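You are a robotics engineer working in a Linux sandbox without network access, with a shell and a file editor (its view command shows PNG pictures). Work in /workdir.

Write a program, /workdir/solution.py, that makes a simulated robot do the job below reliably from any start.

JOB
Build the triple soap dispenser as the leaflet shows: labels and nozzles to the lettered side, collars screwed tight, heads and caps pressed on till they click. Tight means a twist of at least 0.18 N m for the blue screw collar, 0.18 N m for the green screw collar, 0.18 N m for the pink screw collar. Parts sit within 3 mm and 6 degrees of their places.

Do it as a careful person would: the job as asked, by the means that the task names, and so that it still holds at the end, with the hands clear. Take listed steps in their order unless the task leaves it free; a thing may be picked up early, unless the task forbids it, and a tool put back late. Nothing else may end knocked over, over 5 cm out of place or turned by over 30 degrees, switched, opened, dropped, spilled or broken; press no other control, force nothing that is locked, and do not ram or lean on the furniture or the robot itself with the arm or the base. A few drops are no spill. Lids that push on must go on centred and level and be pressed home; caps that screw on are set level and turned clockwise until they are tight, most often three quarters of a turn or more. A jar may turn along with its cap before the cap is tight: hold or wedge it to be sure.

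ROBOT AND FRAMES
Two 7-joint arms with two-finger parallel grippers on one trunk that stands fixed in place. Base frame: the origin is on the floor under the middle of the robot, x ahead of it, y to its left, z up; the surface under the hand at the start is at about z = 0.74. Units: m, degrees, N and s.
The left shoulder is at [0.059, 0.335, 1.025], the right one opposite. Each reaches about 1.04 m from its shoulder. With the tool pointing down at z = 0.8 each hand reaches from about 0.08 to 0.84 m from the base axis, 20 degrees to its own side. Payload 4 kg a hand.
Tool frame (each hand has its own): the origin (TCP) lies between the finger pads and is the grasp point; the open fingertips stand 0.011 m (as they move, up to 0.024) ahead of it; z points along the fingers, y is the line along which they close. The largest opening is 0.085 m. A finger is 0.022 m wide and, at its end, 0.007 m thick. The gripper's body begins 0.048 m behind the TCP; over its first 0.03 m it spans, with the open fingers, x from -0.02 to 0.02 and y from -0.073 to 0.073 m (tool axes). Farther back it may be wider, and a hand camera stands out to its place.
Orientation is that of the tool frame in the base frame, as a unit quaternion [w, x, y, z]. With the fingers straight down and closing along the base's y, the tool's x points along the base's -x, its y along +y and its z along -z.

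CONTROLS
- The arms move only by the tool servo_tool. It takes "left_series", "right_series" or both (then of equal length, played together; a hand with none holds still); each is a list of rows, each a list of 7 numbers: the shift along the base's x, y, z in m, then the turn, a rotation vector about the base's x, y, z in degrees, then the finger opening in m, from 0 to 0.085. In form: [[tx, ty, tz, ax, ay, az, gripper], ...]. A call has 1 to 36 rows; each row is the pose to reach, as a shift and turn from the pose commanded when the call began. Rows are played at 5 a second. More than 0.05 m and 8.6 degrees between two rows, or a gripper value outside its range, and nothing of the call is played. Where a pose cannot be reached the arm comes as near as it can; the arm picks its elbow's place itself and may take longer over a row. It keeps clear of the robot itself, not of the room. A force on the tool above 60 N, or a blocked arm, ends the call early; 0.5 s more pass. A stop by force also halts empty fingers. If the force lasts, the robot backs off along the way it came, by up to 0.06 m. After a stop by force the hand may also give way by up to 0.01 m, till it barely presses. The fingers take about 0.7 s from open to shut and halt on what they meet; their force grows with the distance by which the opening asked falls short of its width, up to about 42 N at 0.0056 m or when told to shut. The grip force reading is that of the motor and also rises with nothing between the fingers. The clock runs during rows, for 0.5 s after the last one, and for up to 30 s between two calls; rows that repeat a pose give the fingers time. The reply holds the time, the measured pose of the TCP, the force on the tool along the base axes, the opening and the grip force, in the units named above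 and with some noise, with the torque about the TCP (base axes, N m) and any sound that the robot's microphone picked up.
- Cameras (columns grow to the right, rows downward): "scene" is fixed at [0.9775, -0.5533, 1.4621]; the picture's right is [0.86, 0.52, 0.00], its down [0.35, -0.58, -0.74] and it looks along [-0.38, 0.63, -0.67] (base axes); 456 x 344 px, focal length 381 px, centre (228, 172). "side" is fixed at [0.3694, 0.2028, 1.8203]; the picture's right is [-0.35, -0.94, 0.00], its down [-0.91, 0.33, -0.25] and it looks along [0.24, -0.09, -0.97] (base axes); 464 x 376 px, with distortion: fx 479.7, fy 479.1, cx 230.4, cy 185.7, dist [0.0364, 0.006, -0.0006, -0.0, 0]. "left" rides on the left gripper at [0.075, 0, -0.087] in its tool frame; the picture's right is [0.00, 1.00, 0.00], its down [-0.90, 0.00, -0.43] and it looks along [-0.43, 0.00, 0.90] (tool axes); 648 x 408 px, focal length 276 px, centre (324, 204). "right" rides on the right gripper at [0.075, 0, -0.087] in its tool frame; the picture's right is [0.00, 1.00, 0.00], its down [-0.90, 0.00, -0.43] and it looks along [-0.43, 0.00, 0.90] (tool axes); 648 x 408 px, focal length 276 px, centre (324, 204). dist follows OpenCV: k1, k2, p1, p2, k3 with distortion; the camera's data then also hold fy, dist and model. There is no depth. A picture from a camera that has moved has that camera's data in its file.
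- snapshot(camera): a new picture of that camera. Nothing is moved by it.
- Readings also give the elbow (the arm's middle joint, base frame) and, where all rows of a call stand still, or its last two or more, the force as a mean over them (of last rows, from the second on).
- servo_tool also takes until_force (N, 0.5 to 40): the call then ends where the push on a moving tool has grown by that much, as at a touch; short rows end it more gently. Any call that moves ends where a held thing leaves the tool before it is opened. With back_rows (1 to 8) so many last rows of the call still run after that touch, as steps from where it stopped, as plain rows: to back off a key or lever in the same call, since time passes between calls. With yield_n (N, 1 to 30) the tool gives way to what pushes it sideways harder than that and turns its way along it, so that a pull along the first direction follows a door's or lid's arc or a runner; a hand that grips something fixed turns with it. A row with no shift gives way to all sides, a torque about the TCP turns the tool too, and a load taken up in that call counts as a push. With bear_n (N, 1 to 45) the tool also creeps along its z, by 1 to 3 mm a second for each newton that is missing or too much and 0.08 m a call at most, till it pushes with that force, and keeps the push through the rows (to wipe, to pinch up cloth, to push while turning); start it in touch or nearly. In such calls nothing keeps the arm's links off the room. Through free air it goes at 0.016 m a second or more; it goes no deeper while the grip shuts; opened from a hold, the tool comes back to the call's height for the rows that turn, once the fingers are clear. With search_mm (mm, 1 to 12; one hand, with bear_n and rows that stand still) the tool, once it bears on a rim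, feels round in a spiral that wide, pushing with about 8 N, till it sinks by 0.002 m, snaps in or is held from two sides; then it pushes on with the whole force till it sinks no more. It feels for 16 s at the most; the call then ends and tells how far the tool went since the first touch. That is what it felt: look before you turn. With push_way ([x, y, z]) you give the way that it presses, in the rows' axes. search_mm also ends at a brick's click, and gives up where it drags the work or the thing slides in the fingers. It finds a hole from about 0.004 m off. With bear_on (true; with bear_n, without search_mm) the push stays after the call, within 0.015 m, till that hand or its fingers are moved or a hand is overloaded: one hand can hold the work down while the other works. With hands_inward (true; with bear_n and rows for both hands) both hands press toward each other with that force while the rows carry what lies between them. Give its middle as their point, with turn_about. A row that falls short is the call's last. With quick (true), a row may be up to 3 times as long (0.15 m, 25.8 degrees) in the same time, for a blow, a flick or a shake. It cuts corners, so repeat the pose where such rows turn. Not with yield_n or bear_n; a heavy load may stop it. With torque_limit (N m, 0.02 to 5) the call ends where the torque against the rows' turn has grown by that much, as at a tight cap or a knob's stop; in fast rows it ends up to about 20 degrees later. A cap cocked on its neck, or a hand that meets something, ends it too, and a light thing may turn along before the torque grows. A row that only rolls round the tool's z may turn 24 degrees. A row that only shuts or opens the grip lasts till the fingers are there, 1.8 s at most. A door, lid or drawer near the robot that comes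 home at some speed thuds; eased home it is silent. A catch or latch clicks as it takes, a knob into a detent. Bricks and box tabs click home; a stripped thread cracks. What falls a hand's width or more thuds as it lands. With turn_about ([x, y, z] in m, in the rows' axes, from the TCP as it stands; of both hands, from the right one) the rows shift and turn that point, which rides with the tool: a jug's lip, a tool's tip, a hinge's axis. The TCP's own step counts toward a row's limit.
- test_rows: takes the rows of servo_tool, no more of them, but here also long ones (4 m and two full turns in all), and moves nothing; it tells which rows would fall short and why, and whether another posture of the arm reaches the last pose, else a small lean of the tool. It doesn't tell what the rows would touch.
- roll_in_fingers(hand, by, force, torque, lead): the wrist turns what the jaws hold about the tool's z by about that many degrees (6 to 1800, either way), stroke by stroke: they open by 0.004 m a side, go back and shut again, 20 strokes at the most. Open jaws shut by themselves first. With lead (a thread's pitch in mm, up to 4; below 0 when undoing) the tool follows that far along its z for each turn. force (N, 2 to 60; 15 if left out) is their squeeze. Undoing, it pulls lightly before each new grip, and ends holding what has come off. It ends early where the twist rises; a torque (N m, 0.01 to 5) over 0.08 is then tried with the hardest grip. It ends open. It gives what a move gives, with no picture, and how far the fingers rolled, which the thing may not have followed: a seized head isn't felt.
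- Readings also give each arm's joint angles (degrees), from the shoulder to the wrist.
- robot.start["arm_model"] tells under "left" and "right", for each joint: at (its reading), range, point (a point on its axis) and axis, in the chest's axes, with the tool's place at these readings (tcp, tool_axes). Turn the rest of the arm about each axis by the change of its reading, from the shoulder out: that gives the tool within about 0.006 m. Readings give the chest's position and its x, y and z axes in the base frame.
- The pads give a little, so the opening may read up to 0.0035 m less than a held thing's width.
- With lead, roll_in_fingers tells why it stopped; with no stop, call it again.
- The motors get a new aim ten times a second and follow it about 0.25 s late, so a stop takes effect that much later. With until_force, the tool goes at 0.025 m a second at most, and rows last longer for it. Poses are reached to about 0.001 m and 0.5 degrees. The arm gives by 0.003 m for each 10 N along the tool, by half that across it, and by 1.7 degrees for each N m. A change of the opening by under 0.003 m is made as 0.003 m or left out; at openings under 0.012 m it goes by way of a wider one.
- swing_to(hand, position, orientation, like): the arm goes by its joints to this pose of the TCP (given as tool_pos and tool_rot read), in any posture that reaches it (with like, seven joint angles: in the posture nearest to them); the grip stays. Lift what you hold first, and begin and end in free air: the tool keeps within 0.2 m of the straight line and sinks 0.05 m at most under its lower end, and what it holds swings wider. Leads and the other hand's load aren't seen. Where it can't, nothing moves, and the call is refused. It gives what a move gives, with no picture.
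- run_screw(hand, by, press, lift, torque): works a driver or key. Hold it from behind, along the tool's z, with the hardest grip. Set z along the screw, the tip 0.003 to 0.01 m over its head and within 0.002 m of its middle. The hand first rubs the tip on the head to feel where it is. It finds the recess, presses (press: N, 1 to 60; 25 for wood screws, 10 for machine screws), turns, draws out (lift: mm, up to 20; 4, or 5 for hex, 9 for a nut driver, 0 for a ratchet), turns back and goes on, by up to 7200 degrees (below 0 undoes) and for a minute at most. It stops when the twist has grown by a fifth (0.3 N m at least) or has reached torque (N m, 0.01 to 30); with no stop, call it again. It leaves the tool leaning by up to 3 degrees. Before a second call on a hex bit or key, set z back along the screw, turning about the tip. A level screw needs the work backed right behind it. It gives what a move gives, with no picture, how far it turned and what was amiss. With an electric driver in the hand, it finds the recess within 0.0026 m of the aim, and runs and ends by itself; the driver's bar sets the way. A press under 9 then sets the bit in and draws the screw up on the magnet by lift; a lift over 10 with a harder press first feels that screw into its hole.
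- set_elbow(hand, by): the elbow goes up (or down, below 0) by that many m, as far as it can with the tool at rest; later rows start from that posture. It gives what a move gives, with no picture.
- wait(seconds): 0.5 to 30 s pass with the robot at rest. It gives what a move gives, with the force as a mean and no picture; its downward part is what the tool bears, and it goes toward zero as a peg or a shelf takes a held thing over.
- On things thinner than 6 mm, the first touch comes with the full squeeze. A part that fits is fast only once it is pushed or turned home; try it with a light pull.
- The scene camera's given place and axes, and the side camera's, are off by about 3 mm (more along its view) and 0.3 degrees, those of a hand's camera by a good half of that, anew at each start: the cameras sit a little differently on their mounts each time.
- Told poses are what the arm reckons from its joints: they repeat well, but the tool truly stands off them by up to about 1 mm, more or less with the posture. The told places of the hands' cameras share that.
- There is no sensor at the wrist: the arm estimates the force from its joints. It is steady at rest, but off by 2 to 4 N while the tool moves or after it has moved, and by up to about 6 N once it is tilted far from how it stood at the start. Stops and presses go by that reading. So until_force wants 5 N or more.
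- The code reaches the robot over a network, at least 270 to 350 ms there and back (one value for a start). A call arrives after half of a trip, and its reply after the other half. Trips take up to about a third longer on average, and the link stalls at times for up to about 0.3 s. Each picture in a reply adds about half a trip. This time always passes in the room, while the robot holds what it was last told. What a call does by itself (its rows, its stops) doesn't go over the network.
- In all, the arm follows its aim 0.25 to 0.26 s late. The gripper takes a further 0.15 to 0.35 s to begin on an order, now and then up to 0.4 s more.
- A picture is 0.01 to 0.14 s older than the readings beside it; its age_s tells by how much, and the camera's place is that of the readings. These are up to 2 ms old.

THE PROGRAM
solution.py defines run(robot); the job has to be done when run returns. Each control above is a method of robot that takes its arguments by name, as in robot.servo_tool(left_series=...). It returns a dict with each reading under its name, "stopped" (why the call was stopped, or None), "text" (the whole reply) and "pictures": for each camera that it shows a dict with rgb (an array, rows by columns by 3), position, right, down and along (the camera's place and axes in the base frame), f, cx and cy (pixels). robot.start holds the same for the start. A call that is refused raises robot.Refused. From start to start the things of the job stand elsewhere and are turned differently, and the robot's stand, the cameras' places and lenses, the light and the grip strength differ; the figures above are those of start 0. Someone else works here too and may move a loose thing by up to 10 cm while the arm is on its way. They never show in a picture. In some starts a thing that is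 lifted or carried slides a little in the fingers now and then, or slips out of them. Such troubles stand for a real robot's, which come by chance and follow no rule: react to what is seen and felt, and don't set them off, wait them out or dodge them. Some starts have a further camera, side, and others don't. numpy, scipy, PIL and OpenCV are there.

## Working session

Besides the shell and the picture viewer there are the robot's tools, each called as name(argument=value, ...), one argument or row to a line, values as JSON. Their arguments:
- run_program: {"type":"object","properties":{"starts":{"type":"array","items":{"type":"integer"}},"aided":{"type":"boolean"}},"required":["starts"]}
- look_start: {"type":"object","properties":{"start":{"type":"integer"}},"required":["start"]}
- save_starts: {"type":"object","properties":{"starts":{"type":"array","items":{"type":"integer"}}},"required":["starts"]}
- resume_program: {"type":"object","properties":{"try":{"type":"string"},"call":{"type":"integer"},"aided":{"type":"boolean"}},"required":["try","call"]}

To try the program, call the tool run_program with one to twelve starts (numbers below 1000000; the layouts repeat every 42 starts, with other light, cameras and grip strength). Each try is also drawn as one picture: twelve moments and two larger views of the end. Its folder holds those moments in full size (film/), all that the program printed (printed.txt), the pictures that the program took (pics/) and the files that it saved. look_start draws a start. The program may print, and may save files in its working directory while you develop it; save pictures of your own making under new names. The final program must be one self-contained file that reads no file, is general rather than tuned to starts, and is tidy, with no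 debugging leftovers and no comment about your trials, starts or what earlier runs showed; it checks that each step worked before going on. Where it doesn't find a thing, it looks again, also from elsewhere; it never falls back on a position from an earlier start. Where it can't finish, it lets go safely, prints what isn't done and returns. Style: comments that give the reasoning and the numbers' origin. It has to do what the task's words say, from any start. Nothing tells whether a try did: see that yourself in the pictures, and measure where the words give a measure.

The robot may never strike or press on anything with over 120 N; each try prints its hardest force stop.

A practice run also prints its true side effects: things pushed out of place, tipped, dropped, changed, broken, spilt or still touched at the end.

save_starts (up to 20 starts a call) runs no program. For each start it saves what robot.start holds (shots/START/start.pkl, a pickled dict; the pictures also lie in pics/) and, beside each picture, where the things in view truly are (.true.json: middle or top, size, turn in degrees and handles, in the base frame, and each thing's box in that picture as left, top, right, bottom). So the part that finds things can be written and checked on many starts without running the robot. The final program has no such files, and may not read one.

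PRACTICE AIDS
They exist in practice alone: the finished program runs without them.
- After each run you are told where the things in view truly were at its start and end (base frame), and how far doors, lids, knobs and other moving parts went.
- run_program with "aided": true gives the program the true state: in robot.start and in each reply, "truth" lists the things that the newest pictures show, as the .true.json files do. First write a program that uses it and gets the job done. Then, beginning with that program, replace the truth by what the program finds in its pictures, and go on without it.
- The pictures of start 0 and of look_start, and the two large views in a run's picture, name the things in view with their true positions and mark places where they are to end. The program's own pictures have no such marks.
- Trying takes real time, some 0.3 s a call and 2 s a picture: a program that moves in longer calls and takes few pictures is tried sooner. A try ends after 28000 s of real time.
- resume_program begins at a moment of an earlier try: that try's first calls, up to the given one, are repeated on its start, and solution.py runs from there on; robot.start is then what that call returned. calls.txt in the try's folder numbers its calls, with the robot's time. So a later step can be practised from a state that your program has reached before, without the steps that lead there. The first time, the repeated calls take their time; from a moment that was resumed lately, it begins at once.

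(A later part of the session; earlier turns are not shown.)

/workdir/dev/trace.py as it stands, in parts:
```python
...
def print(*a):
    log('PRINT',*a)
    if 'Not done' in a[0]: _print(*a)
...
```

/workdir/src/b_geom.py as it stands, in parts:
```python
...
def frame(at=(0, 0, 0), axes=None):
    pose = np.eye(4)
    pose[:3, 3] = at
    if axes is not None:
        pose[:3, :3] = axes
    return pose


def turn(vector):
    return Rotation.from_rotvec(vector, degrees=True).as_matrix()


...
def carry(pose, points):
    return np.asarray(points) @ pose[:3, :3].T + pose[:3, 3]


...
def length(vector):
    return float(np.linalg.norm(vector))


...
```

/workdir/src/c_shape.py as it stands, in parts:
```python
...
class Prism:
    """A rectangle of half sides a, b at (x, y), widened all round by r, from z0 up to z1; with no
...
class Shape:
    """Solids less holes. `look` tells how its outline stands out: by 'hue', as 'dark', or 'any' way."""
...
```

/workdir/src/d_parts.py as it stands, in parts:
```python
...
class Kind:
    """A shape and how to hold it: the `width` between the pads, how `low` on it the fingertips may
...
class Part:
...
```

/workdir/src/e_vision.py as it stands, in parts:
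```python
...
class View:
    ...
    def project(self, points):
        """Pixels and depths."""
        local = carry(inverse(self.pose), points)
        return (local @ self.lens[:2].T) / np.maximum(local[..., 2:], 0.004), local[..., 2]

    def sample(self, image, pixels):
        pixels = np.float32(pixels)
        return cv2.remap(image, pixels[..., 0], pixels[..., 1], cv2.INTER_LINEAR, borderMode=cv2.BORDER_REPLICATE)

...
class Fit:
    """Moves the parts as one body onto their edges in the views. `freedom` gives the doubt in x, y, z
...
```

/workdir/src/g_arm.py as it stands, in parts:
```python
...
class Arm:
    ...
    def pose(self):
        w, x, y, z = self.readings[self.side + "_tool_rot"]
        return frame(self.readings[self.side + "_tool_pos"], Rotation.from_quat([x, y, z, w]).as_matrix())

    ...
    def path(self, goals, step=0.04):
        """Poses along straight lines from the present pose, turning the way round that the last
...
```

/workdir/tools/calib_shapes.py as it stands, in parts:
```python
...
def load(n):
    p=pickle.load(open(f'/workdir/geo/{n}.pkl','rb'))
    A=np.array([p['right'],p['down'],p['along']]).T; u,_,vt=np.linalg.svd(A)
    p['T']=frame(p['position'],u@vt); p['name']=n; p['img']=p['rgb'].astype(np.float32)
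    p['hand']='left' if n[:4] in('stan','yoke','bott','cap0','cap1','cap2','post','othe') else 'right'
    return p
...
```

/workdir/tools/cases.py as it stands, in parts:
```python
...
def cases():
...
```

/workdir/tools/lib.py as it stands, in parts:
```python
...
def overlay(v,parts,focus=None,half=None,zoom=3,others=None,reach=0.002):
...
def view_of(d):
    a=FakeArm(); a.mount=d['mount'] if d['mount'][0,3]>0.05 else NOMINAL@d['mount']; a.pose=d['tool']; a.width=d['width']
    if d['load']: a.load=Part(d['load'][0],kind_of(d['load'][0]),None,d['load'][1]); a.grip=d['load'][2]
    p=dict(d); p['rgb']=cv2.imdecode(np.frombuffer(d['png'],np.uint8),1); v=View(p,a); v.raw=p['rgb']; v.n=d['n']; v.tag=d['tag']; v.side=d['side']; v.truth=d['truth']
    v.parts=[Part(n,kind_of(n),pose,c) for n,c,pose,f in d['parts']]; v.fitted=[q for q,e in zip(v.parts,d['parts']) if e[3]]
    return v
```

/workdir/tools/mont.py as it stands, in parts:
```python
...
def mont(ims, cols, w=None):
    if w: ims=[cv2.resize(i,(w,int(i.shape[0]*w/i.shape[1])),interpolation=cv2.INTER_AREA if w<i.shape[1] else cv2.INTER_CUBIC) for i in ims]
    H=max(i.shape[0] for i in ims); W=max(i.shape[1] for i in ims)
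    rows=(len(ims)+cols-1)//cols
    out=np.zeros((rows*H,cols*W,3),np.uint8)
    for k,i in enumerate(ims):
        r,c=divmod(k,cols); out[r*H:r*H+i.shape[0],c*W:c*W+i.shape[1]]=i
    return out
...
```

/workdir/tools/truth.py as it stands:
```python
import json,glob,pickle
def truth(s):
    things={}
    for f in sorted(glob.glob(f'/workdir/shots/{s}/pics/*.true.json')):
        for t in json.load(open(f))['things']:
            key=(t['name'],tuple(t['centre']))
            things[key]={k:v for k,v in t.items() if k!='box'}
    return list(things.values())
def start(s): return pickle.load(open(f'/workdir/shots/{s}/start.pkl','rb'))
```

```bash
cd /workdir && cat src/i_bench.py
```

```text
# ------------------------------------------------------------------------------------------------
# What is on the table, and the looking that keeps this up to date
# ------------------------------------------------------------------------------------------------

CEILING = 1.02      # for the TCP: the wrist stands 0.38 m higher, and a shelf hangs at 1.41
# x, y toward the arm's own side, roll and tilt of views that together cover the table and, being
# turned different ways, tell how the camera sits on its mount.
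SURVEY = ((0.62, 0.42, 40, 12), (0.62, 0.14, 40, 12), (0.52, 0.14, 115, 0),
          (0.52, 0.42, 80, 0), (0.42, 0.42, 170, 10), (0.42, 0.14, 205, 10))


class Bench:
    def __init__(self, robot):
        readings = dict(robot.start)
        self.arms = [Arm(robot, side, readings) for side in ("left", "right")]
        self.room = None
        self.stand = Part("stand", STAND, colour="slate")
        self.rack = Part("rack", RACK, colour="wood")
        self.trestle = Part("yoke rest", TRESTLE)
        self.fitted = [self.stand]
        self.loose = ([Part(colour + " bottle", BOTTLE, colour=colour) for colour in COLOURS] + [Part("yoke", YOKE, colour="slate")]
                      + [Part(f"{colour} {name}", kind, colour=colour)
                         for name, kind in (("collar", COLLAR), ("head", HEAD)) for colour in COLOURS]
                      + [Part("cap", CAP, colour="black") for _ in POSTS] + [Part("insert", INSERT, colour="white") for _ in SLOTS])

    def standing(self, but=None):
        """The parts that are in no hand and whose place is known."""
        return [part for part in self.fitted + self.loose + [self.rack, self.trestle]
                if part.pose is not None and part is not but and all(part is not arm.load for arm in self.arms)]

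    def cloud(self, but=None):
        return np.concatenate([part.cloud for part in self.standing(but)] + [self.room.cloud])

    def carry_height(self, but=None):
        """A level 15 mm above all parts; a bottle that may have been missed counts too."""
        return max([part.cloud[:, 2].max() for part in self.standing(but)] + [TABLE + BOTTLE.shape.height]) + 0.015

    # -- moving about ----------------------------------------------------------------------------

    def is_clear(self, arm, tool, cloud, least=0.006):
        if clearance(tool, max(arm.width, arm.opening), cloud) < least:
            return False
        if not arm.load:
            return True
        points, shape = carry(inverse(tool @ arm.grip), cloud), arm.load.kind.shape
        points = points[np.abs(points).max(axis=1) < max(shape.radius, shape.height) + least]
        return shape.distance(points).min(initial=1.0) > least

    def call_on(self, arm):
        """Only one arm works at a time; the other waits at its side."""
        for other in self.arms:
            if other is not arm:
                other.park()
        if not arm.load:
            arm.untwist()

    def travel(self, arm, goal):
        """Above the parts; higher, or nearer the robot, where the leaflet or the caddy is in the way."""
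        self.call_on(arm)
        cloud = self.cloud()
        for up, back in ((0, 0), (0.03, 0), (0.03, 0.06), (0.06, 0.12), (0.12, 0.18)):
            by_way_of = [arm.within_reach(shifted(pose, x=-back, z=np.clip(CEILING - pose[2, 3], 0, up)))
                         for pose in (arm.pose, goal) if up]
            if all(self.is_clear(arm, pose, cloud) for pose in arm.path(by_way_of + [goal], 0.02)[1:-2]):
                break
        log("travel", up, back) if up else None
        arm.move(*by_way_of, goal)

    def look_at(self, points, arms, normal=None):
        """Takes a picture from where the points show best, if they can be seen at all. A patch of wall
        has a `normal`. A loaded hand only shifts."""
        parts, options = self.standing(), []
        for arm in arms:
            if arm.load:
                tools = [shifted(arm.pose, x, y) for x, y in itertools.product(np.linspace(-0.08, 0.08, 5), repeat=2)]
            else:
                tools = [arm.facing((*(points.mean(axis=0)[:2] + shift), self.carry_height() + 0.05), roll, tilt)
                         for shift in itertools.product(np.linspace(-0.16, 0.16, 5), repeat=2)
                         for roll in range(45, 280, 45) for tilt in (0, 25)]
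            for tool in filter(arm.reaches, tools):
                view = arm.view.from_tool(tool)
                worth = view.detail(points, parts) * (1 if normal is None else sharpness(view, points, normal))
                effort = length(tool[:3, 3] - arm.pose[:3, 3]) + abs(arm.roll(tool) - arm.roll(arm.pose)) / 400
                options.append((worth / (1 + effort), arm, tool))
        cloud = self.cloud()
        for worth, arm, tool in sorted(options, key=lambda option: -option[0]):
            if worth > 0 and self.is_clear(arm, tool, cloud, 0.012):
                self.travel(arm, tool)
                return [arm.look()]
        return []

    # -- finding ---------------------------------------------------------------------------------

    def survey(self):
        views = []
        for arm in reversed(self.arms):
            arm.untwist()
        for arm in self.arms:
            self.call_on(arm)
            for x, y, roll, tilt in SURVEY:
                arm.move(arm.facing((x, arm.sign * y, CEILING), roll, tilt))
                views.append(arm.look())
        self.room = Room(views)
        wanted = self.loose[:3] + [self.rack, self.stand] + [part for part in self.loose[3:] if not part.racked]
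        found = [part for part in wanted if self.spot(part, views, self.room.area)]     # tall ones first: they hide the others
        for arm in self.arms:
            calibrate(arm, [view for view in views if view.arm is arm], found)
        for part in found + [part for part in self.standing() if part.racked]:
            clearest = max(views, key=lambda view: view.detail(part.cloud[::5], self.standing(part)))
            self.refit(part, [clearest])
            if part.kind in (STAND, BOTTLE):
                part.front_known = read_front(part, views, self.standing())
        for part in wanted:
            if part.pose is None:
                self.find(part)

    def spot(self, part, views, area):
        """Looks for a part in these views, and places what goes with it."""
        if not locate(part, views, self.standing(part), self.room, area):
            return False
        if part.kind is YOKE:
            self.trestle.pose = shifted(part.pose, z=-YOKE.rest)
        if part is self.rack:
            slots = [Part("slot", INSERT, part.pose @ frame((x / 1e3, 0, 0.012)), "white") for x in SLOTS]
            slots.sort(key=lambda slot: -Fit([slot], views, [part], on_table(0.002, 0), 0.003).support)
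            for insert, slot in zip([other for other in self.loose if other.racked], slots):
                insert.pose = slot.pose
        return True

    def find(self, part):
        """Looks for a part from new places: first round where it was, then all over the table."""
        if part.racked:
            for other in [self.rack] + [other for other in self.loose if other.racked]:
                other.lose(frame((*part.last_seen, 0)))
            part = self.rack
        areas = [self.room.area]
        if part.last_seen is not None:
            margin = 0.12 + part.kind.shape.radius      # it may have been moved by 10 cm
            areas.insert(0, (*(part.last_seen - margin), *(part.last_seen + margin)))
        for area in areas:
            xy = Ground(area, 0.02).xy.reshape(-1, 2)
            unseen = np.column_stack([xy, np.full(len(xy), TABLE + 0.01)])[self.room.holds(xy) & (xy[:, 0] < 0.93)]
            views = []
            while len(unseen) and len(views) < 12:
                crowd = np.linalg.norm(unseen[:, None, :2] - unseen[::5, :2], axis=2) < 0.17
                patch = crowd[:, crowd.sum(axis=0).argmax()]
                new = self.look_at(unseen[patch], self.arms)
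                views += new
                if new and self.spot(part, views, area):
                    return
                shown = new[0].shows(unseen, self.standing(), margin=25) if new else patch
                unseen = unseen[~(shown if shown.any() else patch)]
        raise Stuck(f"the {part.name} is nowhere to be seen")

    def find_front(self, part):
        """Looks at one side after the other until it is clear which has the label."""
        views, first = [], part.pose
        for yaw in range(0, 360, part.kind.outline_period):
            if not part.front_known:
                side = first @ upright(0, 0, 0, yaw)
                views += self.look_at(np.concatenate([p for p, _ in label_patches(part, side)]), self.arms, -side[:3, 1])
                if not self.refit(part, views[-1:]):
                    part.lose(part.pose)
                    raise Setback(f"the {part.name} is not where it was")
                part.front_known = read_front(part, views, self.standing())
        if not part.front_known:
            raise Setback(f"the label of the {part.name} cannot be made out")

    # -- measuring -------------------------------------------------------------------------------

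    def refit(self, part, views, reach=0.005):
        """Sets a standing part onto its edges; tells whether it is there, as far as the views show."""
        trial = part.at(part.pose)
        fit = Fit([trial], views, self.standing(part), on_table(reach, 6 if part.kind.period else 0), reach) if views else None
        if not fit or fit.count < 20:
            return True
        log("refit", part.name, np.round(fit.moved[[0, 1, 5]] * (1e3, 1e3, 1), 1), round(fit.support, 2), fit.count)
        if fit.support > 0.35:
            part.pose = trial.pose
        return fit.support > 0.35

    def check_around(self, part, view):
        """Measures a part and its neighbours anew; those that have gone are sought in the same view."""
        for other in self.loose:
            if other.pose is not None and length(other.pose[:2, 3] - part.pose[:2, 3]) < 0.13 and other is not part:
                if view.shows(other.cloud[::5], self.standing(other)).mean() > 0.7 and not self.refit(other, [view]):
                    other.lose(other.pose)
                    if not other.racked:
                        self.spot(other, [view], (*(other.last_seen - 0.2), *(other.last_seen + 0.2)))
        if not self.refit(part, [view]):
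            part.lose(part.pose)
            raise Setback(f"the {part.name} is not where it was")

    def measure_build(self, views, reach):
        """Fits all that is built so far as one body; tells whether it is there."""
        trials = [part.at(part.pose) for part in self.fitted]
        others = trials + [part for part in self.standing() if part not in self.fitted]
        fit = Fit(trials, views, others, on_table(0.003, 1.5), reach)
        log("build", np.round(fit.moved[[0, 1, 2, 5]] * (1e3, 1e3, 1e3, 1), 1), round(fit.support, 2), fit.count, np.round(fit.doubt[[0, 1, 5]] * (1e3, 1e3, 1), 2))
        if fit.support > 0.35:
            for part, trial in zip(self.fitted, trials):
                part.pose = trial.pose
        return fit.support > 0.35
```

```bash
cd /workdir && cat src/j_job.py; cat dev/trace.py tools/lib.py tools/cases.py tools/odd.py dev/truthworld.py
```

```text
# ------------------------------------------------------------------------------------------------
# The job
# ------------------------------------------------------------------------------------------------

class Step:
    """One part to fit: its foot goes to `x` and `z` in the stand's frame, centred on the `host`
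    below it if there is one. It may first meet something `entry` higher, and rests up to `proud`
    higher until it is pressed. All in mm, as felt with the parts."""

    def __init__(self, kind, colour, x, z, entry, proud=0.0, host=None):
        self.kind, self.colour, self.host = kind, colour, host
        self.x, self.z, self.entry, self.proud = x / 1e3, z / 1e3, entry / 1e3, proud / 1e3


STEPS = ([Step(BOTTLE, colour, x, 8, 22) for colour, x in zip(COLOURS, POCKETS)]
         + [Step(YOKE, "slate", 0, 93.5, 27)]
         + [Step(CAP, "black", x, 101.5, 12, proud=1.7) for x in POSTS]
         + [Step(INSERT, "white", x, 42.5, 78, host=BOTTLE) for x in POCKETS]
         + [Step(COLLAR, colour, x, 113.8, 49, host=BOTTLE) for colour, x in zip(COLOURS, POCKETS)]
         + [Step(HEAD, colour, x, 152, 11, proud=1.2, host=INSERT) for colour, x in zip(COLOURS, POCKETS)])

# Where to try next when a part lands on a rim, in mm along the tool's level x and y. The fits leave
# 0.7 mm of play or more, and depth along the camera's view (x) is seen worst.
RETRIES = ((0, 0), (0, 0), (0.8, 0), (-0.8, 0), (0, 0.8), (0, -0.8), (1.6, 0.6), (-1.6, -0.6), (1.6, -0.6), (-1.6, 0.6))
PITCH = 0.003       # of the collar's thread, which is two turns long
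TIGHT = 0.3         # N m; the job asks for 0.18, and the fingers slip at 0.5 or more


class Job:
    def __init__(self, robot):
        self.bench = Bench(robot)

    def host_of(self, step):
        pocket = carry(self.bench.stand.pose, (step.x, 0, 0))
        return min((part for part in self.bench.fitted if part.kind is step.host),
                   key=lambda part: length(part.pose[:2, 3] - pocket[:2]))

    def place_of(self, step):
        place = self.bench.stand.pose @ frame((step.x, 0, step.z))
        if step.host:
            place[:2, 3] = self.host_of(step).pose[:2, 3]
        return place

    def carry_out(self, step):
        bench = self.bench
        for _ in range(4):
            try:
                if bench.stand.pose is None:
                    bench.find(bench.stand)
                bench.find_front(bench.stand)
                part, plan, direct = self.choose(step)
                self.take(part, plan)
                if not direct:
                    self.set_down(plan.arm, plan.goal)
                    continue
                self.put(step, plan)
                return self.fasten(step, part, plan.arm)
            except Setback as why:
                print(f"Setback: {why}")
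                self.recover()
        raise Setback("too many setbacks")

    # -- choosing --------------------------------------------------------------------------------

    def ways(self, part, goal, **options):
        return plans(self.bench.arms, part, goal, self.bench.cloud(part), self.bench.carry_height(part), **options)

    def choose(self, step):
        """The part, how to carry it, and whether that leads to its place. Where no one grip suits
        both ends, it leads to an open spot from which one does."""
        parts = [part for part in self.bench.loose if (part.kind, part.colour) == (step.kind, step.colour)]
        for part in parts:
            if part.pose is None:
                self.bench.find(part)
            if part.kind is BOTTLE:
                self.bench.find_front(part)
        goal = self.place_of(step)
        direct = [(part, plan) for part in parts for plan in self.ways(part, goal)[:1]]
        if direct:
            return (*min(direct, key=lambda entry: entry[1].cost), True)
        for part, spot in itertools.product(parts, self.open_spots(parts[0])):
            tried = []
            for plan in self.ways(part, spot, any_turn=True):
                yaw = round(yaw_of(plan.goal) / 45) if part.kind.period else 0
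                if yaw not in tried:
                    tried.append(yaw)
                    if plans(self.bench.arms, part.at(plan.goal), goal, self.bench.cloud(part), self.bench.carry_height(part)):
                        return part, plan, False
        raise Setback(f"no grip reaches the {parts[0].name}")

    def open_spots(self, part, count=4):
        """Places on the table with the most room round them, near where both arms reach best."""
        xy = Ground((0.3, -0.4, 0.7, 0.4), 0.02).xy.reshape(-1, 2)
        xy = xy[self.bench.room.holds(xy, part.kind.shape.radius + 0.025)]
        room = KDTree(self.bench.cloud(part)[:, :2]).query(xy)[0] - part.kind.shape.radius
        worth = np.where(room > 0.01, np.minimum(room, 0.07) - 0.15 * np.linalg.norm(xy - (0.45, 0), axis=1), -np.inf)
        spots = []
        while len(spots) < count and worth.max(initial=-np.inf) > -np.inf:
            best = xy[worth.argmax()]
            spots.append(upright(*best, TABLE))
            worth[np.linalg.norm(xy - best, axis=1) < 0.1] = -np.inf
        return spots

    # -- taking ----------------------------------------------------------------------------------

    def above(self, tool, part_pose, part=None):
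        """The tool raised till the part's foot is at the carrying height."""
        return shifted(tool, z=self.bench.carry_height(part) - part_pose[2, 3])

    def take(self, part, plan):
        bench, arm, kind = self.bench, plan.arm, part.kind
        log("TAKE", part.name, arm.side, "cost", round(plan.cost, 1), "tilt", round(180 - lean_of(plan.hold)), "roll", round(arm.roll(part.pose @ plan.hold)), round(arm.roll(plan.goal @ plan.hold)))
        arm.opening = plan.opening
        bench.travel(arm, self.above(part.pose @ plan.hold, part.pose, part))
        bench.check_around(part, arm.look())
        if clearance(part.pose @ plan.hold, plan.opening, bench.cloud(part)) < 0.0015:
            raise Setback(f"there is less room round the {part.name} than it seemed")
        arm.descend(shifted(part.pose @ plan.hold, z=0.035), within=0.002)
        if not bench.refit(part, [arm.look()], 0.003):
            part.lose(part.pose)
            raise Setback(f"the {part.name} is not where it was")
        arm.descend(part.pose @ plan.hold)
        arm.set_fingers(0)
        if not arm.holds(kind):
            part.lose(part.pose)
            raise Setback(f"the fingers did not close on the {part.name}")
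        arm.load, arm.grip, part.racked = part, inverse(arm.pose) @ part.pose, False
        arm.grip[1, 3] = 0.0        # the pads have centred it
        view = arm.look()
        fit = Fit(view.held, [view], bench.standing(), (0.001, 0.0005, 0.0003, 0, 0, 5 if kind.period else 0), 0.002,
                  pivot=upright(*view.held[0].pose[:3, 3], tool_yaw(arm.pose)))
        log("gripped", round(arm.width * 1e3, 1), np.round(fit.moved[[0, 1, 2, 5]] * (1e3, 1e3, 1e3, 1), 1), round(fit.support, 2), fit.count)
        arm.grip = inverse(arm.pose) @ view.held[0].pose
        self.check_grip(arm, view)
        arm.rise(self.above(arm.pose, view.held[0].pose)[2, 3])

    def check_grip(self, arm, view):
        """Sees whether the load still sits in the fingers as it did."""
        if not arm.holds(arm.load.kind):
            raise Setback(f"the {arm.load.name} has slipped out")
        before = view.held[0].pose
        fit = Fit(view.held, [view], self.bench.standing(), (0.002, 0.0003, 0.002, 0.3, 4, 0.3), 0.004, pivot=view.tool)
        log("in hand", round(arm.width * 1e3, 1), np.round(fit.moved * (1e3, 1e3, 1e3, 1, 1, 1), 1), round(fit.support, 2), fit.count, np.round(fit.doubt[[0, 2, 4]] * (1e3, 1e3, 1), 1))
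        view.held[0].pose = before

    # -- fitting ---------------------------------------------------------------------------------

    def measure_place(self, step, views, reach):
        if not self.bench.measure_build(views, reach):
            self.bench.stand.lose(self.bench.stand.pose)
            raise Setback("the stand is not where it was")
        if step.host:
            self.bench.refit(self.host_of(step), views, 0.002)

    def put(self, step, plan):
        """Sets the load into its place; the fingers stay shut."""
        bench, arm, part = self.bench, plan.arm, plan.arm.load
        spin = upright(0, 0, 0, yaw_of(plan.goal) - yaw_of(self.place_of(step)))

        def seated():
            return self.place_of(step) @ spin @ inverse(arm.grip)

        bench.travel(arm, self.above(seated(), self.place_of(step)))
        views = [arm.look()]
        self.check_grip(arm, views[-1])
        self.measure_place(step, views, 0.005)
        if part.kind in (BOTTLE, YOKE):     # they hide their own place
            outline = np.array([(x, y, 0.001) for x in np.linspace(-1, 1, 7) * part.kind.shape.radius * 0.7 for y in (-0.024, 0, 0.024)])
            views += bench.look_at(carry(self.place_of(step) @ frame((0, 0, step.entry + 0.002)), outline), [arm])
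            self.measure_place(step, views, 0.002)
            bench.travel(arm, self.above(seated(), self.place_of(step)))
        for x, y in RETRIES:
            if arm.pose[2, 3] > seated()[2, 3] + step.entry + 0.012:
                arm.descend(shifted(seated(), z=step.entry + 0.008))
            views = views[-2:] + [arm.look()]
            self.check_grip(arm, views[-1])
            self.measure_place(step, views, 0.002)
            aim = shifted(seated(), *(turn((0, 0, tool_yaw(arm.pose))) @ (x / 1e3, y / 1e3, 0)))
            arm.move(shifted(aim, z=step.entry + 0.004), step=0.01, within=0.0004)
            log("aim", np.round((arm.pose[:3, 3] - aim[:3, 3])[:2] * 1e3, 1), np.round(turn_between(aim, arm.pose), 1))
            touched = arm.feel_to(shifted(aim, z=-0.005), force=8, step=0.004)
            left = arm.pose[2, 3] - aim[2, 3] - step.proud
            log("TOUCH", touched, round(left * 1e3, 1), np.round((arm.pose[:3, 3] - aim[:3, 3])[:2] * 1e3, 1), arm.readings[arm.side + "_wrist_force"])
            if not arm.holds(part.kind):
                raise Setback(f"the {part.name} has slipped out")
            if left < 0.002:
                part.pose = self.place_of(step) @ spin
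                return
            arm.rise(aim[2, 3] + step.entry + 0.008)
        raise Setback(f"the {part.name} does not go in")

    def let_go(self, arm):
        part, arm.load = arm.load, None
        arm.set_fingers(part.kind.width + 0.008)

    def withdraw(self, arm):
        arm.rise(min(CEILING, self.bench.carry_height() + 0.04))

    def fasten(self, step, part, arm):
        bench = self.bench
        snapped = step.proud and (arm.press(16) or arm.press(26))      # at 30 N it slides in the fingers
        self.let_go(arm)
        bench.loose.remove(part)
        bench.fitted.append(part)
        if step.proud and not snapped:
            self.press_on_top(arm, part)
        if step.proud:
            log("SNAP", snapped)
        self.withdraw(arm)
        view = arm.look()
        bench.measure_build([view], 0.002)
        if not bench.refit(part, [view], 0.003):
            log("NOT SEEN IN PLACE")
        if part.kind is COLLAR:
            self.screw(part)

    def press_on_top(self, arm, part):
        """With the shut fingertips, the lowest edge of them over the part's axis."""
        lean = 0.011 * np.sign(-arm.pose[2, 0]) if abs(arm.pose[2, 0]) > 0.1 else 0.0
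        tool = frame(carry(part.pose, (0, 0, part.kind.shape.height)), arm.pose[:3, :3]) @ frame((-lean, 0, -fingertips(0)))
        arm.rise(tool[2, 3] + 0.018)
        arm.set_fingers(0)
        arm.move(shifted(tool, z=0.008), step=0.01, within=0.001)
        arm.feel_to(shifted(tool, z=-0.005), force=6, step=0.004)
        if not any(arm.press(force) for force in (20, 32, 45, 45)):
            log("NO SNAP")

    def stroke_for(self, collar):
        """The arm and the holds, 8 degrees apart, of the best clockwise stroke round the collar. Far
        from the shoulder only a tilted tool reaches, and only over part of the circle."""
        cloud = nearby(self.bench.cloud(collar), carry(collar.pose, (0, 0, 0)))
        low, best = shifted(collar.pose, z=-2 * PITCH), (-math.inf, None, None)
        for arm, tilt in itertools.product(self.bench.arms, (0, 10, -10, 20, -20, 30, -30)):
            start = arm.bearing(collar.pose[:3, 3]) - yaw_of(collar.pose) + arm.sign * 160 + 144
            holds = [tool_on(COLLAR, start - 8 * k, tilt) for k in range(37)]
            free = [arm.reaches(low @ hold) and arm.reaches(shifted(low @ hold, z=0.07)) and arm.stretch(low @ hold) > 0.32
                    and clearance(low @ hold, COLLAR.width + 0.002, cloud) > 0.0008 for hold in holds]
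            for first, count in itertools.product(range(37), range(8, 26)):
                if first + count <= 37 and all(free[first:first + count]):
                    worth = count - abs(tilt) / 2.5 - abs(first + count / 2 - 18) / 4 - 10 * abs(arm.stretch(low @ holds[first]) - 0.52)
                    best = max(best, (worth, arm, holds[first:first + count]), key=lambda entry: entry[0])
        if not best[1]:
            raise Setback(f"no grip can turn the {collar.name}")
        return best[1:]

    def screw(self, collar):
        bench = self.bench
        arm, holds = self.stroke_for(collar)
        log("SCREW", arm.side, len(holds), "tilt", round(180 - lean_of(holds[0])), "roll", round(arm.roll(collar.pose @ holds[0])))
        arm.opening = COLLAR.width + 0.008
        bench.travel(arm, shifted(collar.pose @ holds[0], z=0.07))
        view = arm.look()
        bench.measure_build([view], 0.004)
        bench.refit(collar, [view], 0.002)
        turned, idle = 0.0, 0.0
        arm.descend(collar.pose @ holds[0])
        while turned < 1100:
            arm.set_fingers(0)
            if not arm.holds(COLLAR):
                raise Setback(f"the fingers did not close on the {collar.name}")
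            # The tool follows the lead with half a millimetre of push; the last two holds are kept for tightening.
            poses = [shifted(collar.pose @ hold, z=-0.0005 - PITCH * 8 * k / 360) for k, hold in enumerate(holds[:-2])]
            stopped = arm.play(poses[1:] + poses[-1:], torque_limit=TIGHT)["stopped"]
            angle = wrap(tool_yaw(poses[0]) - tool_yaw(arm.pose) - 150) + 150
            steps = 0
            while (stopped or arm.twist - idle > 0.15) and arm.twist - idle < 1.5 * TIGHT and steps < 8:
                arm.play([nudge(np.array([0, 0, 0, 0, 0, -3.0]), collar.pose[:3, 3]) @ arm.pose] * 2)
                steps += 1
            loaded = arm.twist
            arm.set_fingers(COLLAR.width + 0.008)
            idle, turned = arm.twist, turned + angle
            collar.pose = shifted(collar.pose, z=-PITCH * angle / 360)
            log("stroke", round(turned), bool(stopped), steps, loaded, idle, round((arm.pose[2, 3] - poses[0][2, 3]) * 1e3, 1), arm.readings[arm.side + "_elbow"][1])
            if loaded - idle >= TIGHT:
                return self.withdraw(arm)
            arm.move(shifted(arm.pose, z=0.004), shifted(collar.pose @ holds[0], z=0.004), collar.pose @ holds[0], within=0.001)
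        raise Setback(f"the {collar.name} does not get tight")

    # -- setbacks --------------------------------------------------------------------------------

    def set_down(self, arm, goal):
        part = arm.load
        self.bench.travel(arm, self.above(goal @ inverse(arm.grip), goal))
        self.check_grip(arm, arm.look())
        arm.feel_to(shifted(goal @ inverse(arm.grip), z=-0.01), force=7, step=0.005)
        part.pose = goal
        self.let_go(arm)
        self.withdraw(arm)

    def recover(self):
        """Ends with empty hands above the parts."""
        for arm in self.bench.arms:
            part = arm.load
            if part and not arm.holds(part.kind):
                part.lose(arm.pose)
                self.let_go(arm)
            elif part:
                arm.rise(min(CEILING, self.above(arm.pose, arm.pose @ arm.grip)[2, 3]))
                spot = self.open_spots(part)[0]
                self.set_down(arm, upright(*spot[:3, 3], yaw_of(arm.pose @ arm.grip)))
            elif arm.opening == 0:
                arm.set_fingers(arm.width + 0.008)
            self.withdraw(arm)


def run(robot):
    job, steps = Job(robot), list(STEPS)
    try:
        job.bench.survey()
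        while steps:
            job.carry_out(steps[0])
            steps.pop(0)
    except (Setback, Stuck, robot.Refused) as why:
        print(f"Not done: the last {len(steps)} steps, because {why}")
    for arm in job.bench.arms:
        arm.park()
import pickle, sys, time, traceback
_T={'log':open('log.txt','w'),'n':0,'job':None,'pics':open('views.pkl','wb')}
def log(*a):
    j=_T['job']; t=j.bench.arms[0].readings.get('time_s',0) if j else 0
    _T['log'].write(f"{t:6.0f} "+' '.join(map(str,a))+'\n'); _T['log'].flush()
_print=print
def print(*a):
    log('PRINT',*a)
    if 'Not done' in a[0]: _print(*a)
_init=Job.__init__
def _newinit(self,robot):
    _init(self,robot); _T['job']=self
Job.__init__=_newinit
def _look(self):
    self.call('wait',seconds=0.5); r=self.robot.snapshot(camera=self.side); p=r['pictures'][self.side]
    self.view=View(p,self); b=_T['job'].bench
    f=sys._getframe(1); tag=f.f_code.co_name
    d={k:v for k,v in p.items() if k!='rgb'}
    d.update(png=cv2.imencode('.png',np.asarray(p['rgb']))[1].tobytes(),tool=self.pose,side=self.side,width=self.width,tag=tag,n=_T['n'],mount=self.mount.copy(),truth=r.get('truth'),
             load=(self.load.name,self.load.colour,self.grip.copy()) if self.load else None,
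             parts=[(q.name,q.colour,q.pose.copy(),q in b.fitted) for q in b.standing()])
    pickle.dump(d,_T['pics']); _T['pics'].flush()
    extra=''
    if self.load and r.get('truth'):
        K=self.load.kind; key={BOTTLE:'bottle',YOKE:'yoke p',CAP:'lock',INSERT:'insert',COLLAR:'collar',HEAD:'head'}[K]
        c=carry(self.pose@self.grip,(0,-0.012*(K is HEAD),K.shape.height/2))
        ts=[t for t in r['truth'] if key in t['name']]
        if ts:
            t=min(ts,key=lambda t:length(c-t['centre']))
            extra=f"true-held {np.round((t['centre']-c)@self.pose[:3,:3]*1e3,1)} tilt {t['tilt']} yaw {wrap(t['yaw']-yaw_of(self.pose@self.grip),K.period) if K.period else 0:.0f}"
    log('#',_T['n'],self.side,tag,extra); _T['n']+=1
    return self.view
Arm.look=_look
_call=Arm.call
def _newcall(self,control,**a):
    r=_call(self,control,**a)
    odd=[l[:150] for l in r['text'].split('\n') if l and not l.startswith(('left_','right_','chest','time','left joints','right joints'))]
    if odd and not('until_force' in a and len(odd)==1 and 'heard' not in odd[0] and 'changed by as much' in odd[0]): log('  reply',control,[k for k in a if 'series' not in k],odd)
    j=r.get(self.side+'_joint angles'); e=r.get(self.side+'_elbow')
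    if j and (j[1]<-5 or e[1]>.58): log('  posture',self.side,j,e)
    return r
Arm.call=_newcall
_run=run
def run(robot):
    t0=time.process_time()
    try: _run(robot)
    except Exception as e: log(traceback.format_exc()); _print('CRASH',repr(e))
    log('END cpu',round(time.process_time()-t0))
    _print('t',_T['job'].bench.arms[0].readings['time_s'],'fitted',len(_T['job'].bench.fitted)-1)
import sys,time,glob,pickle,os; sys.path.insert(0,'/workdir/tools')
from truth import *
from mont import *
VERB=[0]
def log(*a):
    if VERB[0]: print('    ',*a)
for f in sorted(glob.glob('/workdir/src/*.py'))+['/workdir/dev/truthworld.py']: exec(compile(open(f).read(),f,'exec'))
NOMINAL=frame((0.075,0,-0.087),turn((-20,-20,88.33)))
class FakeArm:
    def __init__(s): s.mount=NOMINAL.copy(); s.load=None
def mkview(p,arms):
    a=arms.setdefault(p['side'],FakeArm()); a.pose=p['tool']; a.width=p['width']; v=View(p,a); v.raw=p['rgb']; v.side=p['side']; v.tag=p.get('tag'); return v
def survey(s):
    d=pickle.load(open(glob.glob(f'/workdir/runs/018_start{s}/survey.pkl')[0],'rb')); arms={}
    V=[mkview(p,arms) for p in d['pics'] if p['side']!='scene']
    return V,arms,parts_from_truth(truth(s))
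SS=[0,5,7,10,14,19,23,24,29,33,37,41]
def overlay(v,parts,focus=None,half=None,zoom=3,others=None,reach=0.002):
    im=np.uint8(np.clip(v.rgb*165,0,255))[...,::-1]
    if focus is None: x0=y0=0; x1,y1=v.size
    else:
        c=v.project(np.array([focus]))[0][0]; x0,y0=int(c[0]-half),int(c[1]-half); x1,y1=x0+2*half,y0+2*half
    M=np.array([[zoom,0,-x0*zoom+(zoom-1)/2],[0,zoom,-y0*zoom+(zoom-1)/2]],float)
    out=cv2.warpAffine(np.ascontiguousarray(im),M,(int((x1-x0)*zoom),int((y1-y0)*zoom)),flags=cv2.INTER_CUBIC)
    for p in parts:
        e=Edges(p,v,reach,parts if others is None else others)
        if len(e.off)==0: continue
        px=v.project(e.points)[0]@M[:,:2].T+M[:,2]
        for q,o,w in zip(px,e.off,e.weight):
            cv2.circle(out,(int(q[0]*16),int(q[1]*16)),20,(0,255,0) if abs(o)<1 and w>.3 else (0,255,255) if w<=.3 else (0,0,255),-1,cv2.LINE_AA,4)
    return out
KINDS={'bottle':BOTTLE,'yoke':YOKE,'cap':CAP,'insert':INSERT,'collar':COLLAR,'head':HEAD,'stand':STAND,'rack':RACK,'rest':TRESTLE}
def kind_of(n): return KINDS[n.split()[-1]]
def load_run(path):
    out=[]; f=open(glob.glob('/workdir/runs/'+path+'/views.pkl')[0],'rb')
    while True:
        try: out.append(pickle.load(f))
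        except Exception: return out
def view_of(d):
    a=FakeArm(); a.mount=d['mount'] if d['mount'][0,3]>0.05 else NOMINAL@d['mount']; a.pose=d['tool']; a.width=d['width']
    if d['load']: a.load=Part(d['load'][0],kind_of(d['load'][0]),None,d['load'][1]); a.grip=d['load'][2]
    p=dict(d); p['rgb']=cv2.imdecode(np.frombuffer(d['png'],np.uint8),1); v=View(p,a); v.raw=p['rgb']; v.n=d['n']; v.tag=d['tag']; v.side=d['side']; v.truth=d['truth']
    v.parts=[Part(n,kind_of(n),pose,c) for n,c,pose,f in d['parts']]; v.fitted=[q for q,e in zip(v.parts,d['parts']) if e[3]]
    return v
from lib import *
import re
def cases():
    out=[]
    for path in sorted(glob.glob('/workdir/runs/023_start*')):
        D=load_run(path.split('/')[-1])
        for m in re.finditer(r'CASE ([a-z ]+) (\d+) \[([^\]]*)\] (\d+) (-?[\d.]+)',open(path+'/log.txt').read()):
            c=np.array([float(x) for x in m.group(3).split(',')]); n=int(m.group(2))
            ds=[d for d in D[n:n+3] if d['tag']=='run']
            if c[2]<0.73 or not ds: continue
            key={'cap':'lock','insert':'insert'}.get(m.group(1),m.group(1).split()[-1])
            ts=[t for d in ds for t in d['truth'] or [] if key in t['name'] and length(t['centre']-c)<0.1 and (m.group(1).split()[0] in t['name'] or key in('lock','insert'))]
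            ts.sort(key=lambda t:length(t['centre']-c))
            moved=max([length(np.array(t['centre'])-c) for t in ts if t['name']==ts[0]['name'] and key not in('lock','insert')]+[0])
            out.append(dict(s=int(path.split('start')[-1]),name=m.group(1),c=c,tilt=int(m.group(4)),yaw=float(m.group(5)),ds=ds,D=D,moved=moved))
    return out
import sys,re,glob
# compact list of unusual events; one line per TAKE
for f in sorted(glob.glob(f'/workdir/runs/{sys.argv[1]}/log.txt')):
    print('==',f.split('/')[-2]); take=''; ev=[]; seen=False
    def flush():
        global ev
        if ev: print(re.sub(' +',' ',take).replace('TAKE ','').replace('cost','c').split(' roll')[0],'|',' '.join(ev)[:330])
        ev=[]
    for l in open(f):
        l=l.rstrip()
        if ' TAKE ' in l: flush(); take=l; seen=False; continue
        if 'PRINT' in l and 'left the tool' not in l: ev.append('['+l.split('PRINT ')[1].replace('Setback: ','')[:60]+']')
        if 'NOT SEEN' in l and 'yoke' not in take: ev.append('NOTSEEN')
        if 'NO SNAP' in l: ev.append('NOSNAP')
        if 'Error' in l: ev.append(l[:80])
        if '  reply' in l:
            if 'left the tool' in l: ev.append('DROP@'+l.split()[0]+('(thud)' if 'thud' in l else ''))
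            elif 'heard: snap' not in l and 'torque_limit' not in l and 'bear_n' not in l: ev.append(re.sub(' +',' ',l)[:150])
        m=re.search(r'# (\d+) .*true-held \[([^\]]*)\] tilt (\d+) yaw (-?\d+)',l)
        if m and not seen:
            v=[float(x) for x in m.group(2).split()]
            if max(map(abs,v))>2.9 or int(m.group(3))>2 or abs(int(m.group(4)))>3: ev.append(f'#{m.group(1)}{v}t{m.group(3)}y{m.group(4)}'.replace(' ','')); seen=True
        m=re.search(r'TOUCH \w+ (-?[\d.]+)',l)
        if m and abs(float(m.group(1)))>1.9: ev.append('T'+m.group(1))
    flush()
def parts_from_truth(things):
    P={}
    caps=ins=0
    for t in things:
        n=t['name']; c=t['centre']; z=t['foot_top_z'][0]
        pose=upright(c[0],c[1],z,t['yaw'])
        col=n.split()[0] if n.split()[0] in COLOURS else None
        if 'stand' in n: P['stand']=Part('stand',STAND,pose)
        elif 'bottle' in n: P[col+' bottle']=Part(col+' bottle',BOTTLE,pose,col)
        elif 'yoke' in n: P['yoke']=Part('yoke',YOKE,pose); P['trestle']=Part('trestle',TRESTLE,upright(c[0],c[1],TABLE,t['yaw']))
        elif 'lock' in n: P[f'cap{caps}']=Part(f'cap{caps}',CAP,pose); caps+=1
        elif 'insert' in n: P[f'insert{ins}']=Part(f'insert{ins}',INSERT,pose); ins+=1
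        elif 'collar' in n: P[col+' collar']=Part(col+' collar',COLLAR,pose,col)
        elif 'head' in n: P[col+' head']=Part(col+' head',HEAD,pose@frame((0,0.012,0)),col)
    I=[P[f'insert{k}'].pose[:3,3] for k in range(ins)]
    if len(I)==3:
        m=np.mean(I,0); d=max(I,key=lambda p:length(p-m))-m
        P['rack']=Part('rack',RACK,upright(m[0],m[1],TABLE,math.degrees(math.atan2(d[1],d[0]))))
    return P
def goals_for(P):
    S=P['stand'].pose; G=[]
    for c,x in zip(COLOURS,POCKETS): G.append((c+' bottle',S@frame((x/1e3,0,.008))))
    G.append(('yoke',S@frame((0,0,.0935))))
    for k,x in enumerate(POSTS): G.append((f'cap{k}',S@frame((x/1e3,0,.1015))))
    for k,x in enumerate(POCKETS): G.append((f'insert{k}',S@frame((x/1e3,0,.0425))))
    for c,x in zip(COLOURS,POCKETS): G.append((c+' collar',S@frame((x/1e3,0,.107))))
    for c,x in zip(COLOURS,POCKETS): G.append((c+' head',S@frame((x/1e3,0,.152))))
    return G
```

```bash
cd /workdir && cat dev/droptest.py | head -50; cat > /tmp/a.py <<'E'
import sys; sys.path.insert(0,'/workdir/tools')
from cases import *
C=cases()
for i,c in enumerate(C): print(i,c['s'],c['name'],np.round(c['c'],3),c['tilt'],len(c['ds']),round(c['moved']*1e3),end=' | ' if i%2==0 else '\n')
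print(C[0]['ds'][0]['truth'][0])
E
export OMP_NUM_THREADS=1 OPENBLAS_NUM_THREADS=1; python3 /tmp/a.py; cat tools/mont.py
```

```text
def run(robot):
    job=Job(robot); b=job.bench; b.survey()
    rng=np.random.default_rng(int(b.stand.pose[0,3]*1e6)); cols=list(rng.permutation(COLOURS))
    def pick(kind,col=None): return next(p for p in b.loose if p.kind is kind and p.pose is not None and col in (None,p.colour))
    todo=[(pick(CAP),'lock'),(pick(COLLAR,cols[0]),cols[0]+' screw'),(pick(HEAD,cols[1]),cols[1]+' pump head'),(pick(INSERT),'insert'),(pick(YOKE),'yoke p'),(pick(BOTTLE,cols[2]),cols[2]+' disp')]
    for part,key in todo:
      for rep in range(3):
        try:
            opts=[w for s in job.open_spots(part) for w in job.ways(part,s,any_turn=True)[:1]]
            if not opts: break
            plan=opts[rng.integers(len(opts))]; arm=plan.arm
            job.take(part,plan)
            goal=job.above(plan.goal@plan.hold,plan.goal)
            if part.kind is YOKE: goal=arm.pose
            b.travel(arm,goal)
            if part.kind in (CAP,COLLAR,HEAD): arm.move(shifted(arm.facing(goal[:3,3],arm.roll(goal),rng.uniform(-40,40)),z=-0.0))
            elif part.kind is BOTTLE: arm.move(arm.facing(goal[:3,3],arm.roll(goal),rng.uniform(-15,15)))
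            at=arm.pose[:3,3].copy(); job.let_go(arm); arm.set_fingers(0.06); arm.call('wait',seconds=2)
        except Setback as e:
            log('PRINT',e); at=arm.pose[:3,3].copy()
            if arm.load: job.let_go(arm)
        part.lose(frame(at)); job.withdraw(arm)
        tr=[t for t in robot.snapshot(camera='scene')['truth']+robot.snapshot(camera=arm.side)['truth'] if key in t['name'] and not any(length(np.array(t['centre'][:2])-q.pose[:2,3])<0.008 for q in b.standing() if q.kind is part.kind)]
        if not tr: log('CASE',part.name,'gone'); break
        t=min(tr,key=lambda t:length(np.array(t['centre'][:2])-at[:2])); c=np.array(t['centre'])
        log('CASE',part.name,_T['n'],t['centre'],t['tilt'],t['yaw'],'from',np.round(at,3))
        if c[2]<0.73: break
        a0=rng.uniform(0,360); cloud=b.cloud()
        for k in range(3):
            best=None
            for a in b.arms:
                for da in (0,20,-20,40,-40):
                    for roll in range(45,280,30):
                        tool=a.facing((0.5,0,0.93),roll); tool=a.facing(c*(1,1,0)+(0,0,0.93),roll)
                        cam=(tool@a.mount)[:3,3]; tool=shifted(tool,*(c+0.13*heading(a0+120*k+da)-cam)[:2])
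                        if not a.reaches(tool) or not b.is_clear(a,tool,cloud,0.012): continue
                        w=a.view.from_tool(tool); px=w.project(c[None])[0][0]
                        if not w.shows(c+np.array([(0,0,0),(.03,0,0),(-.03,0,0),(0,.03,0),(0,-.03,0)]),[],margin=30).all(): continue
                        cost=abs(da)/20+(a is not arm)*3+abs(a.roll(tool)-a.roll(a.pose))/100
                        if best is None or cost<best[0]: best=(cost,a,tool)
            if best:
                try: b.travel(best[1],best[2]); best[1].look()
                except Setback as e: log('PRINT',e)
        if t['tilt']<3 and part.kind is not YOKE and c[2]<0.8 and abs(t['foot_top_z'][0]-TABLE)<0.003:
            if part.kind in (CAP,COLLAR,HEAD,BOTTLE) and b.spot(part,[arm.view],(*(c[:2]-.05),*(c[:2]+.05))): continue
        break
    log('END')
0 42 cap [ 0.718 -0.254  0.757] 0 3 0 | 1 42 insert [ 0.629 -0.2    0.751] 82 3 0
2 42 green bottle [0.502 0.019 0.796] 0 3 0 | 3 42 green bottle [0.547 0.061 0.764] 90 3 0
4 43 cap [ 0.616 -0.19   0.749] 0 3 0 | 5 43 cap [ 0.597 -0.235  0.75 ] 88 3 0
6 43 green collar [0.526 0.244 0.749] 0 3 0 | 7 43 green collar [0.604 0.135 0.749] 0 3 0
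8 43 green collar [ 0.41  -0.106  0.756] 153 3 0 | 9 43 blue head [ 0.374 -0.11   0.75 ] 0 3 0
10 45 cap [0.56  0.22  0.749] 0 3 0 | 11 45 cap [0.307 0.04  0.749] 0 3 0
12 45 pink collar [0.55  0.038 0.749] 0 3 0 | 13 45 pink collar [ 0.604 -0.118  0.753] 166 3 0
14 45 green head [0.675 0.458 0.75 ] 0 3 0 | 15 45 insert [0.346 0.039 0.759] 75 3 0
16 45 blue bottle [ 0.665 -0.186  0.764] 90 3 0 | 17 46 cap [0.443 0.052 0.749] 0 3 0
18 46 cap [ 0.484 -0.045  0.749] 0 3 0 | 19 46 cap [0.544 0.152 0.749] 0 3 0
20 46 pink collar [0.55  0.204 0.758] 90 3 0 | 21 46 blue head [ 0.406 -0.144  0.75 ] 0 3 0
22 46 blue head [0.556 0.171 0.749] 91 3 0 | 23 46 insert [ 0.457 -0.07   0.751] 82 3 0
24 48 cap [0.556 0.089 0.75 ] 86 3 0 | 25 48 pink collar [0.615 0.115 0.749] 0 3 0
26 48 pink collar [ 0.436 -0.054  0.749] 0 3 0 | 27 48 green head [ 0.384 -0.291  0.752] 112 3 0
28 48 insert [ 0.643 -0.117  0.751] 82 3 0 | 29 50 cap [ 0.664 -0.109  0.75 ] 88 3 0
30 50 pink collar [0.689 0.023 0.757] 146 3 0 | 31 50 green head [0.433 0.354 0.75 ] 0 3 0
32 50 green head [0.395 0.134 0.75 ] 180 3 0 | 33 50 insert [ 0.605 -0.004  0.751] 82 3 0
34 50 blue bottle [0.574 0.165 0.764] 90 3 0 | 35 51 cap [0.571 0.141 0.75 ] 86 3 0
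36 51 green collar [ 0.653 -0.025  0.749] 0 3 0 | 37 51 green collar [ 0.298 -0.182  0.749] 180 3 0
38 51 blue head [ 0.574 -0.023  0.75 ] 180 3 0 | 39 51 insert [ 0.332 -0.027  0.751] 82 3 0
40 51 pink bottle [ 0.664 -0.21   0.765] 89 3 0 | {'name': 'dispenser stand', 'centre': [0.639, 0.11, 0.796], 'size': [0.26, 0.08, 0.113], 'yaw': -89.0, 'tilt': 0, 'foot_top_z': [0.74, 0.853]}
import sys, numpy as np, cv2, pickle
def mont(ims, cols, w=None):
    if w: ims=[cv2.resize(i,(w,int(i.shape[0]*w/i.shape[1])),interpolation=cv2.INTER_AREA if w<i.shape[1] else cv2.INTER_CUBIC) for i in ims]
    H=max(i.shape[0] for i in ims); W=max(i.shape[1] for i in ims)
    rows=(len(ims)+cols-1)//cols
    out=np.zeros((rows*H,cols*W,3),np.uint8)
    for k,i in enumerate(ims):
        r,c=divmod(k,cols); out[r*H:r*H+i.shape[0],c*W:c*W+i.shape[1]]=i
    return out
def lab(i,t):
    i=np.ascontiguousarray(i); cv2.putText(i,str(t),(4,16),cv2.FONT_HERSHEY_SIMPLEX,0.55,(0,0,0),3); cv2.putText(i,str(t),(4,16),cv2.FONT_HERSHEY_SIMPLEX,0.55,(0,255,255),1); return i
```

```bash
cd /workdir && cat > /tmp/a.py <<'E'
import sys; sys.path.insert(0,'/workdir/tools')
from cases import *
C=cases(); pickle.dump([{k:v for k,v in c.items() if k!='D'} for c in C],open('/workdir/cases.pkl','wb'))
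ims=[]
for i in (1,15,23,28,33,39):
    c=C[i]
    for d in c['ds'][:2]:
        v=view_of(d); ims.append(lab(overlay(v,[],c['c'],130,1),i))
cv2.imwrite('/tmp/m.png',mont(ims,4))
E
export OMP_NUM_THREADS=1 OPENBLAS_NUM_THREADS=1; python3 /tmp/a.py
```

```text
(no output)
```

View /tmp/m.png

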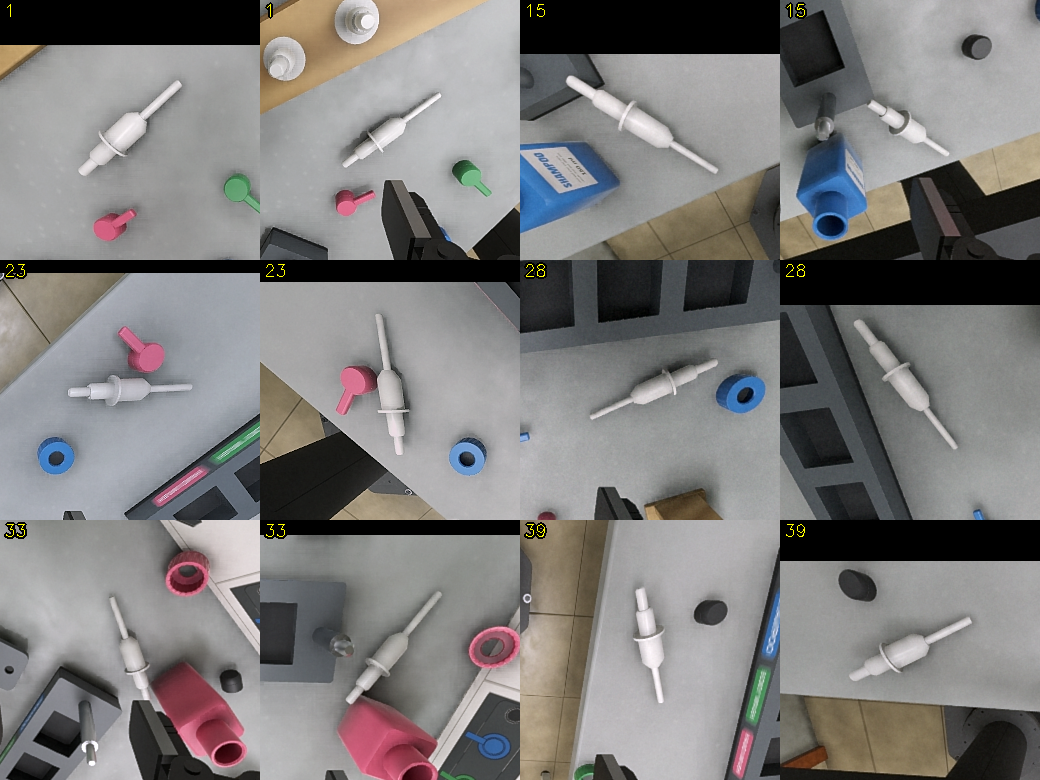

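```bash
cd /workdir && cat > /tmp/a.py <<'E'
import sys; sys.path.insert(0,'/workdir/tools')
from lib import *
C=pickle.load(open('/workdir/cases.pkl','rb'))
K=Kind(Shape([Prism(2.8,0,42,edges='S',n=24),Prism(9,52,78,edges='S',n=16),Prism(13.4,78,80,edges='TB',n=24),Prism(6.8,80,103,edges='S',n=16),Prism(3.3,103,120,edges='ST',n=12)]))
ims=[]
for i,k in ((1,0),(28,1),(39,1),(23,0)):
    c=C[i]; V=[view_of(d) for d in c['ds']]
    best=None
    for yaw in range(0,360,6):
        R=turn((0,0,yaw))@turn((0,82,0)); p=Part('i',K,frame(c['c'],R)@frame((0,0,-0.06)),'white')
        ax=carry(p.pose,[(0,0,z/1e3) for z in list(range(2,120,3))]+[(0,y/1e3,z/1e3) for z in range(55,78,3) for y in(-5,5)])
        s=sum(v.sample(v.rgb.mean(2),v.project(ax)[0][None]).mean() for v in V)
        if best is None or s>best[0]: best=(s,p)
    p=best[1]; f=Fit([p],V,[],(.003,.003,.003,2,2,5),0.003,pivot=frame(c['c'])); print(i,round(f.support,2),np.round(f.moved*(1e3,1e3,1e3,1,1,1),1))
    v=V[k]; a=p.pose[:3,2]; w=np.cross(a,v.pose[:3,3]-c['c']); w/=length(w)
    zz,yy=np.meshgrid(np.arange(-5,125,1/8),np.arange(-16,16,1/8))
    P=p.pose[:3,3]+zz[...,None]/1e3*a+yy[...,None]/1e3*w
    im=cv2.remap(v.rgb,*np.float32(v.project(P)[0]).transpose(2,0,1),cv2.INTER_CUBIC); im=np.uint8(np.clip((im-0.5)*260,0,255))[...,::-1].copy()
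    for z in range(0,121,10): cv2.line(im,(int((z+5)*8),0),(int((z+5)*8),12),(0,255,255),1)
    for y in (-13.4,-9,-6.8,-3.3,3.3,6.8,9,13.4): cv2.line(im,(0,int((y+16)*8)),(14,int((y+16)*8)),(0,255,255),1)
    ims.append(im)
cv2.imwrite('/tmp/m.png',mont(ims,1))
E
export OMP_NUM_THREADS=1 OPENBLAS_NUM_THREADS=1; python3 /tmp/a.py
```

```text
1 0.81 [ 0.8  0.2  0.1 -0.5  0.2 -0.2]
28 0.82 [-2.3  0.4 -0.4 -0.   0.7 -1.9]
39 0.76 [ 0.6 -0.2  0.3 -0.1  0.  -2.6]
23 0.91 [ 0.1  0.6  0.5  0.2 -0.2  1.2]
```

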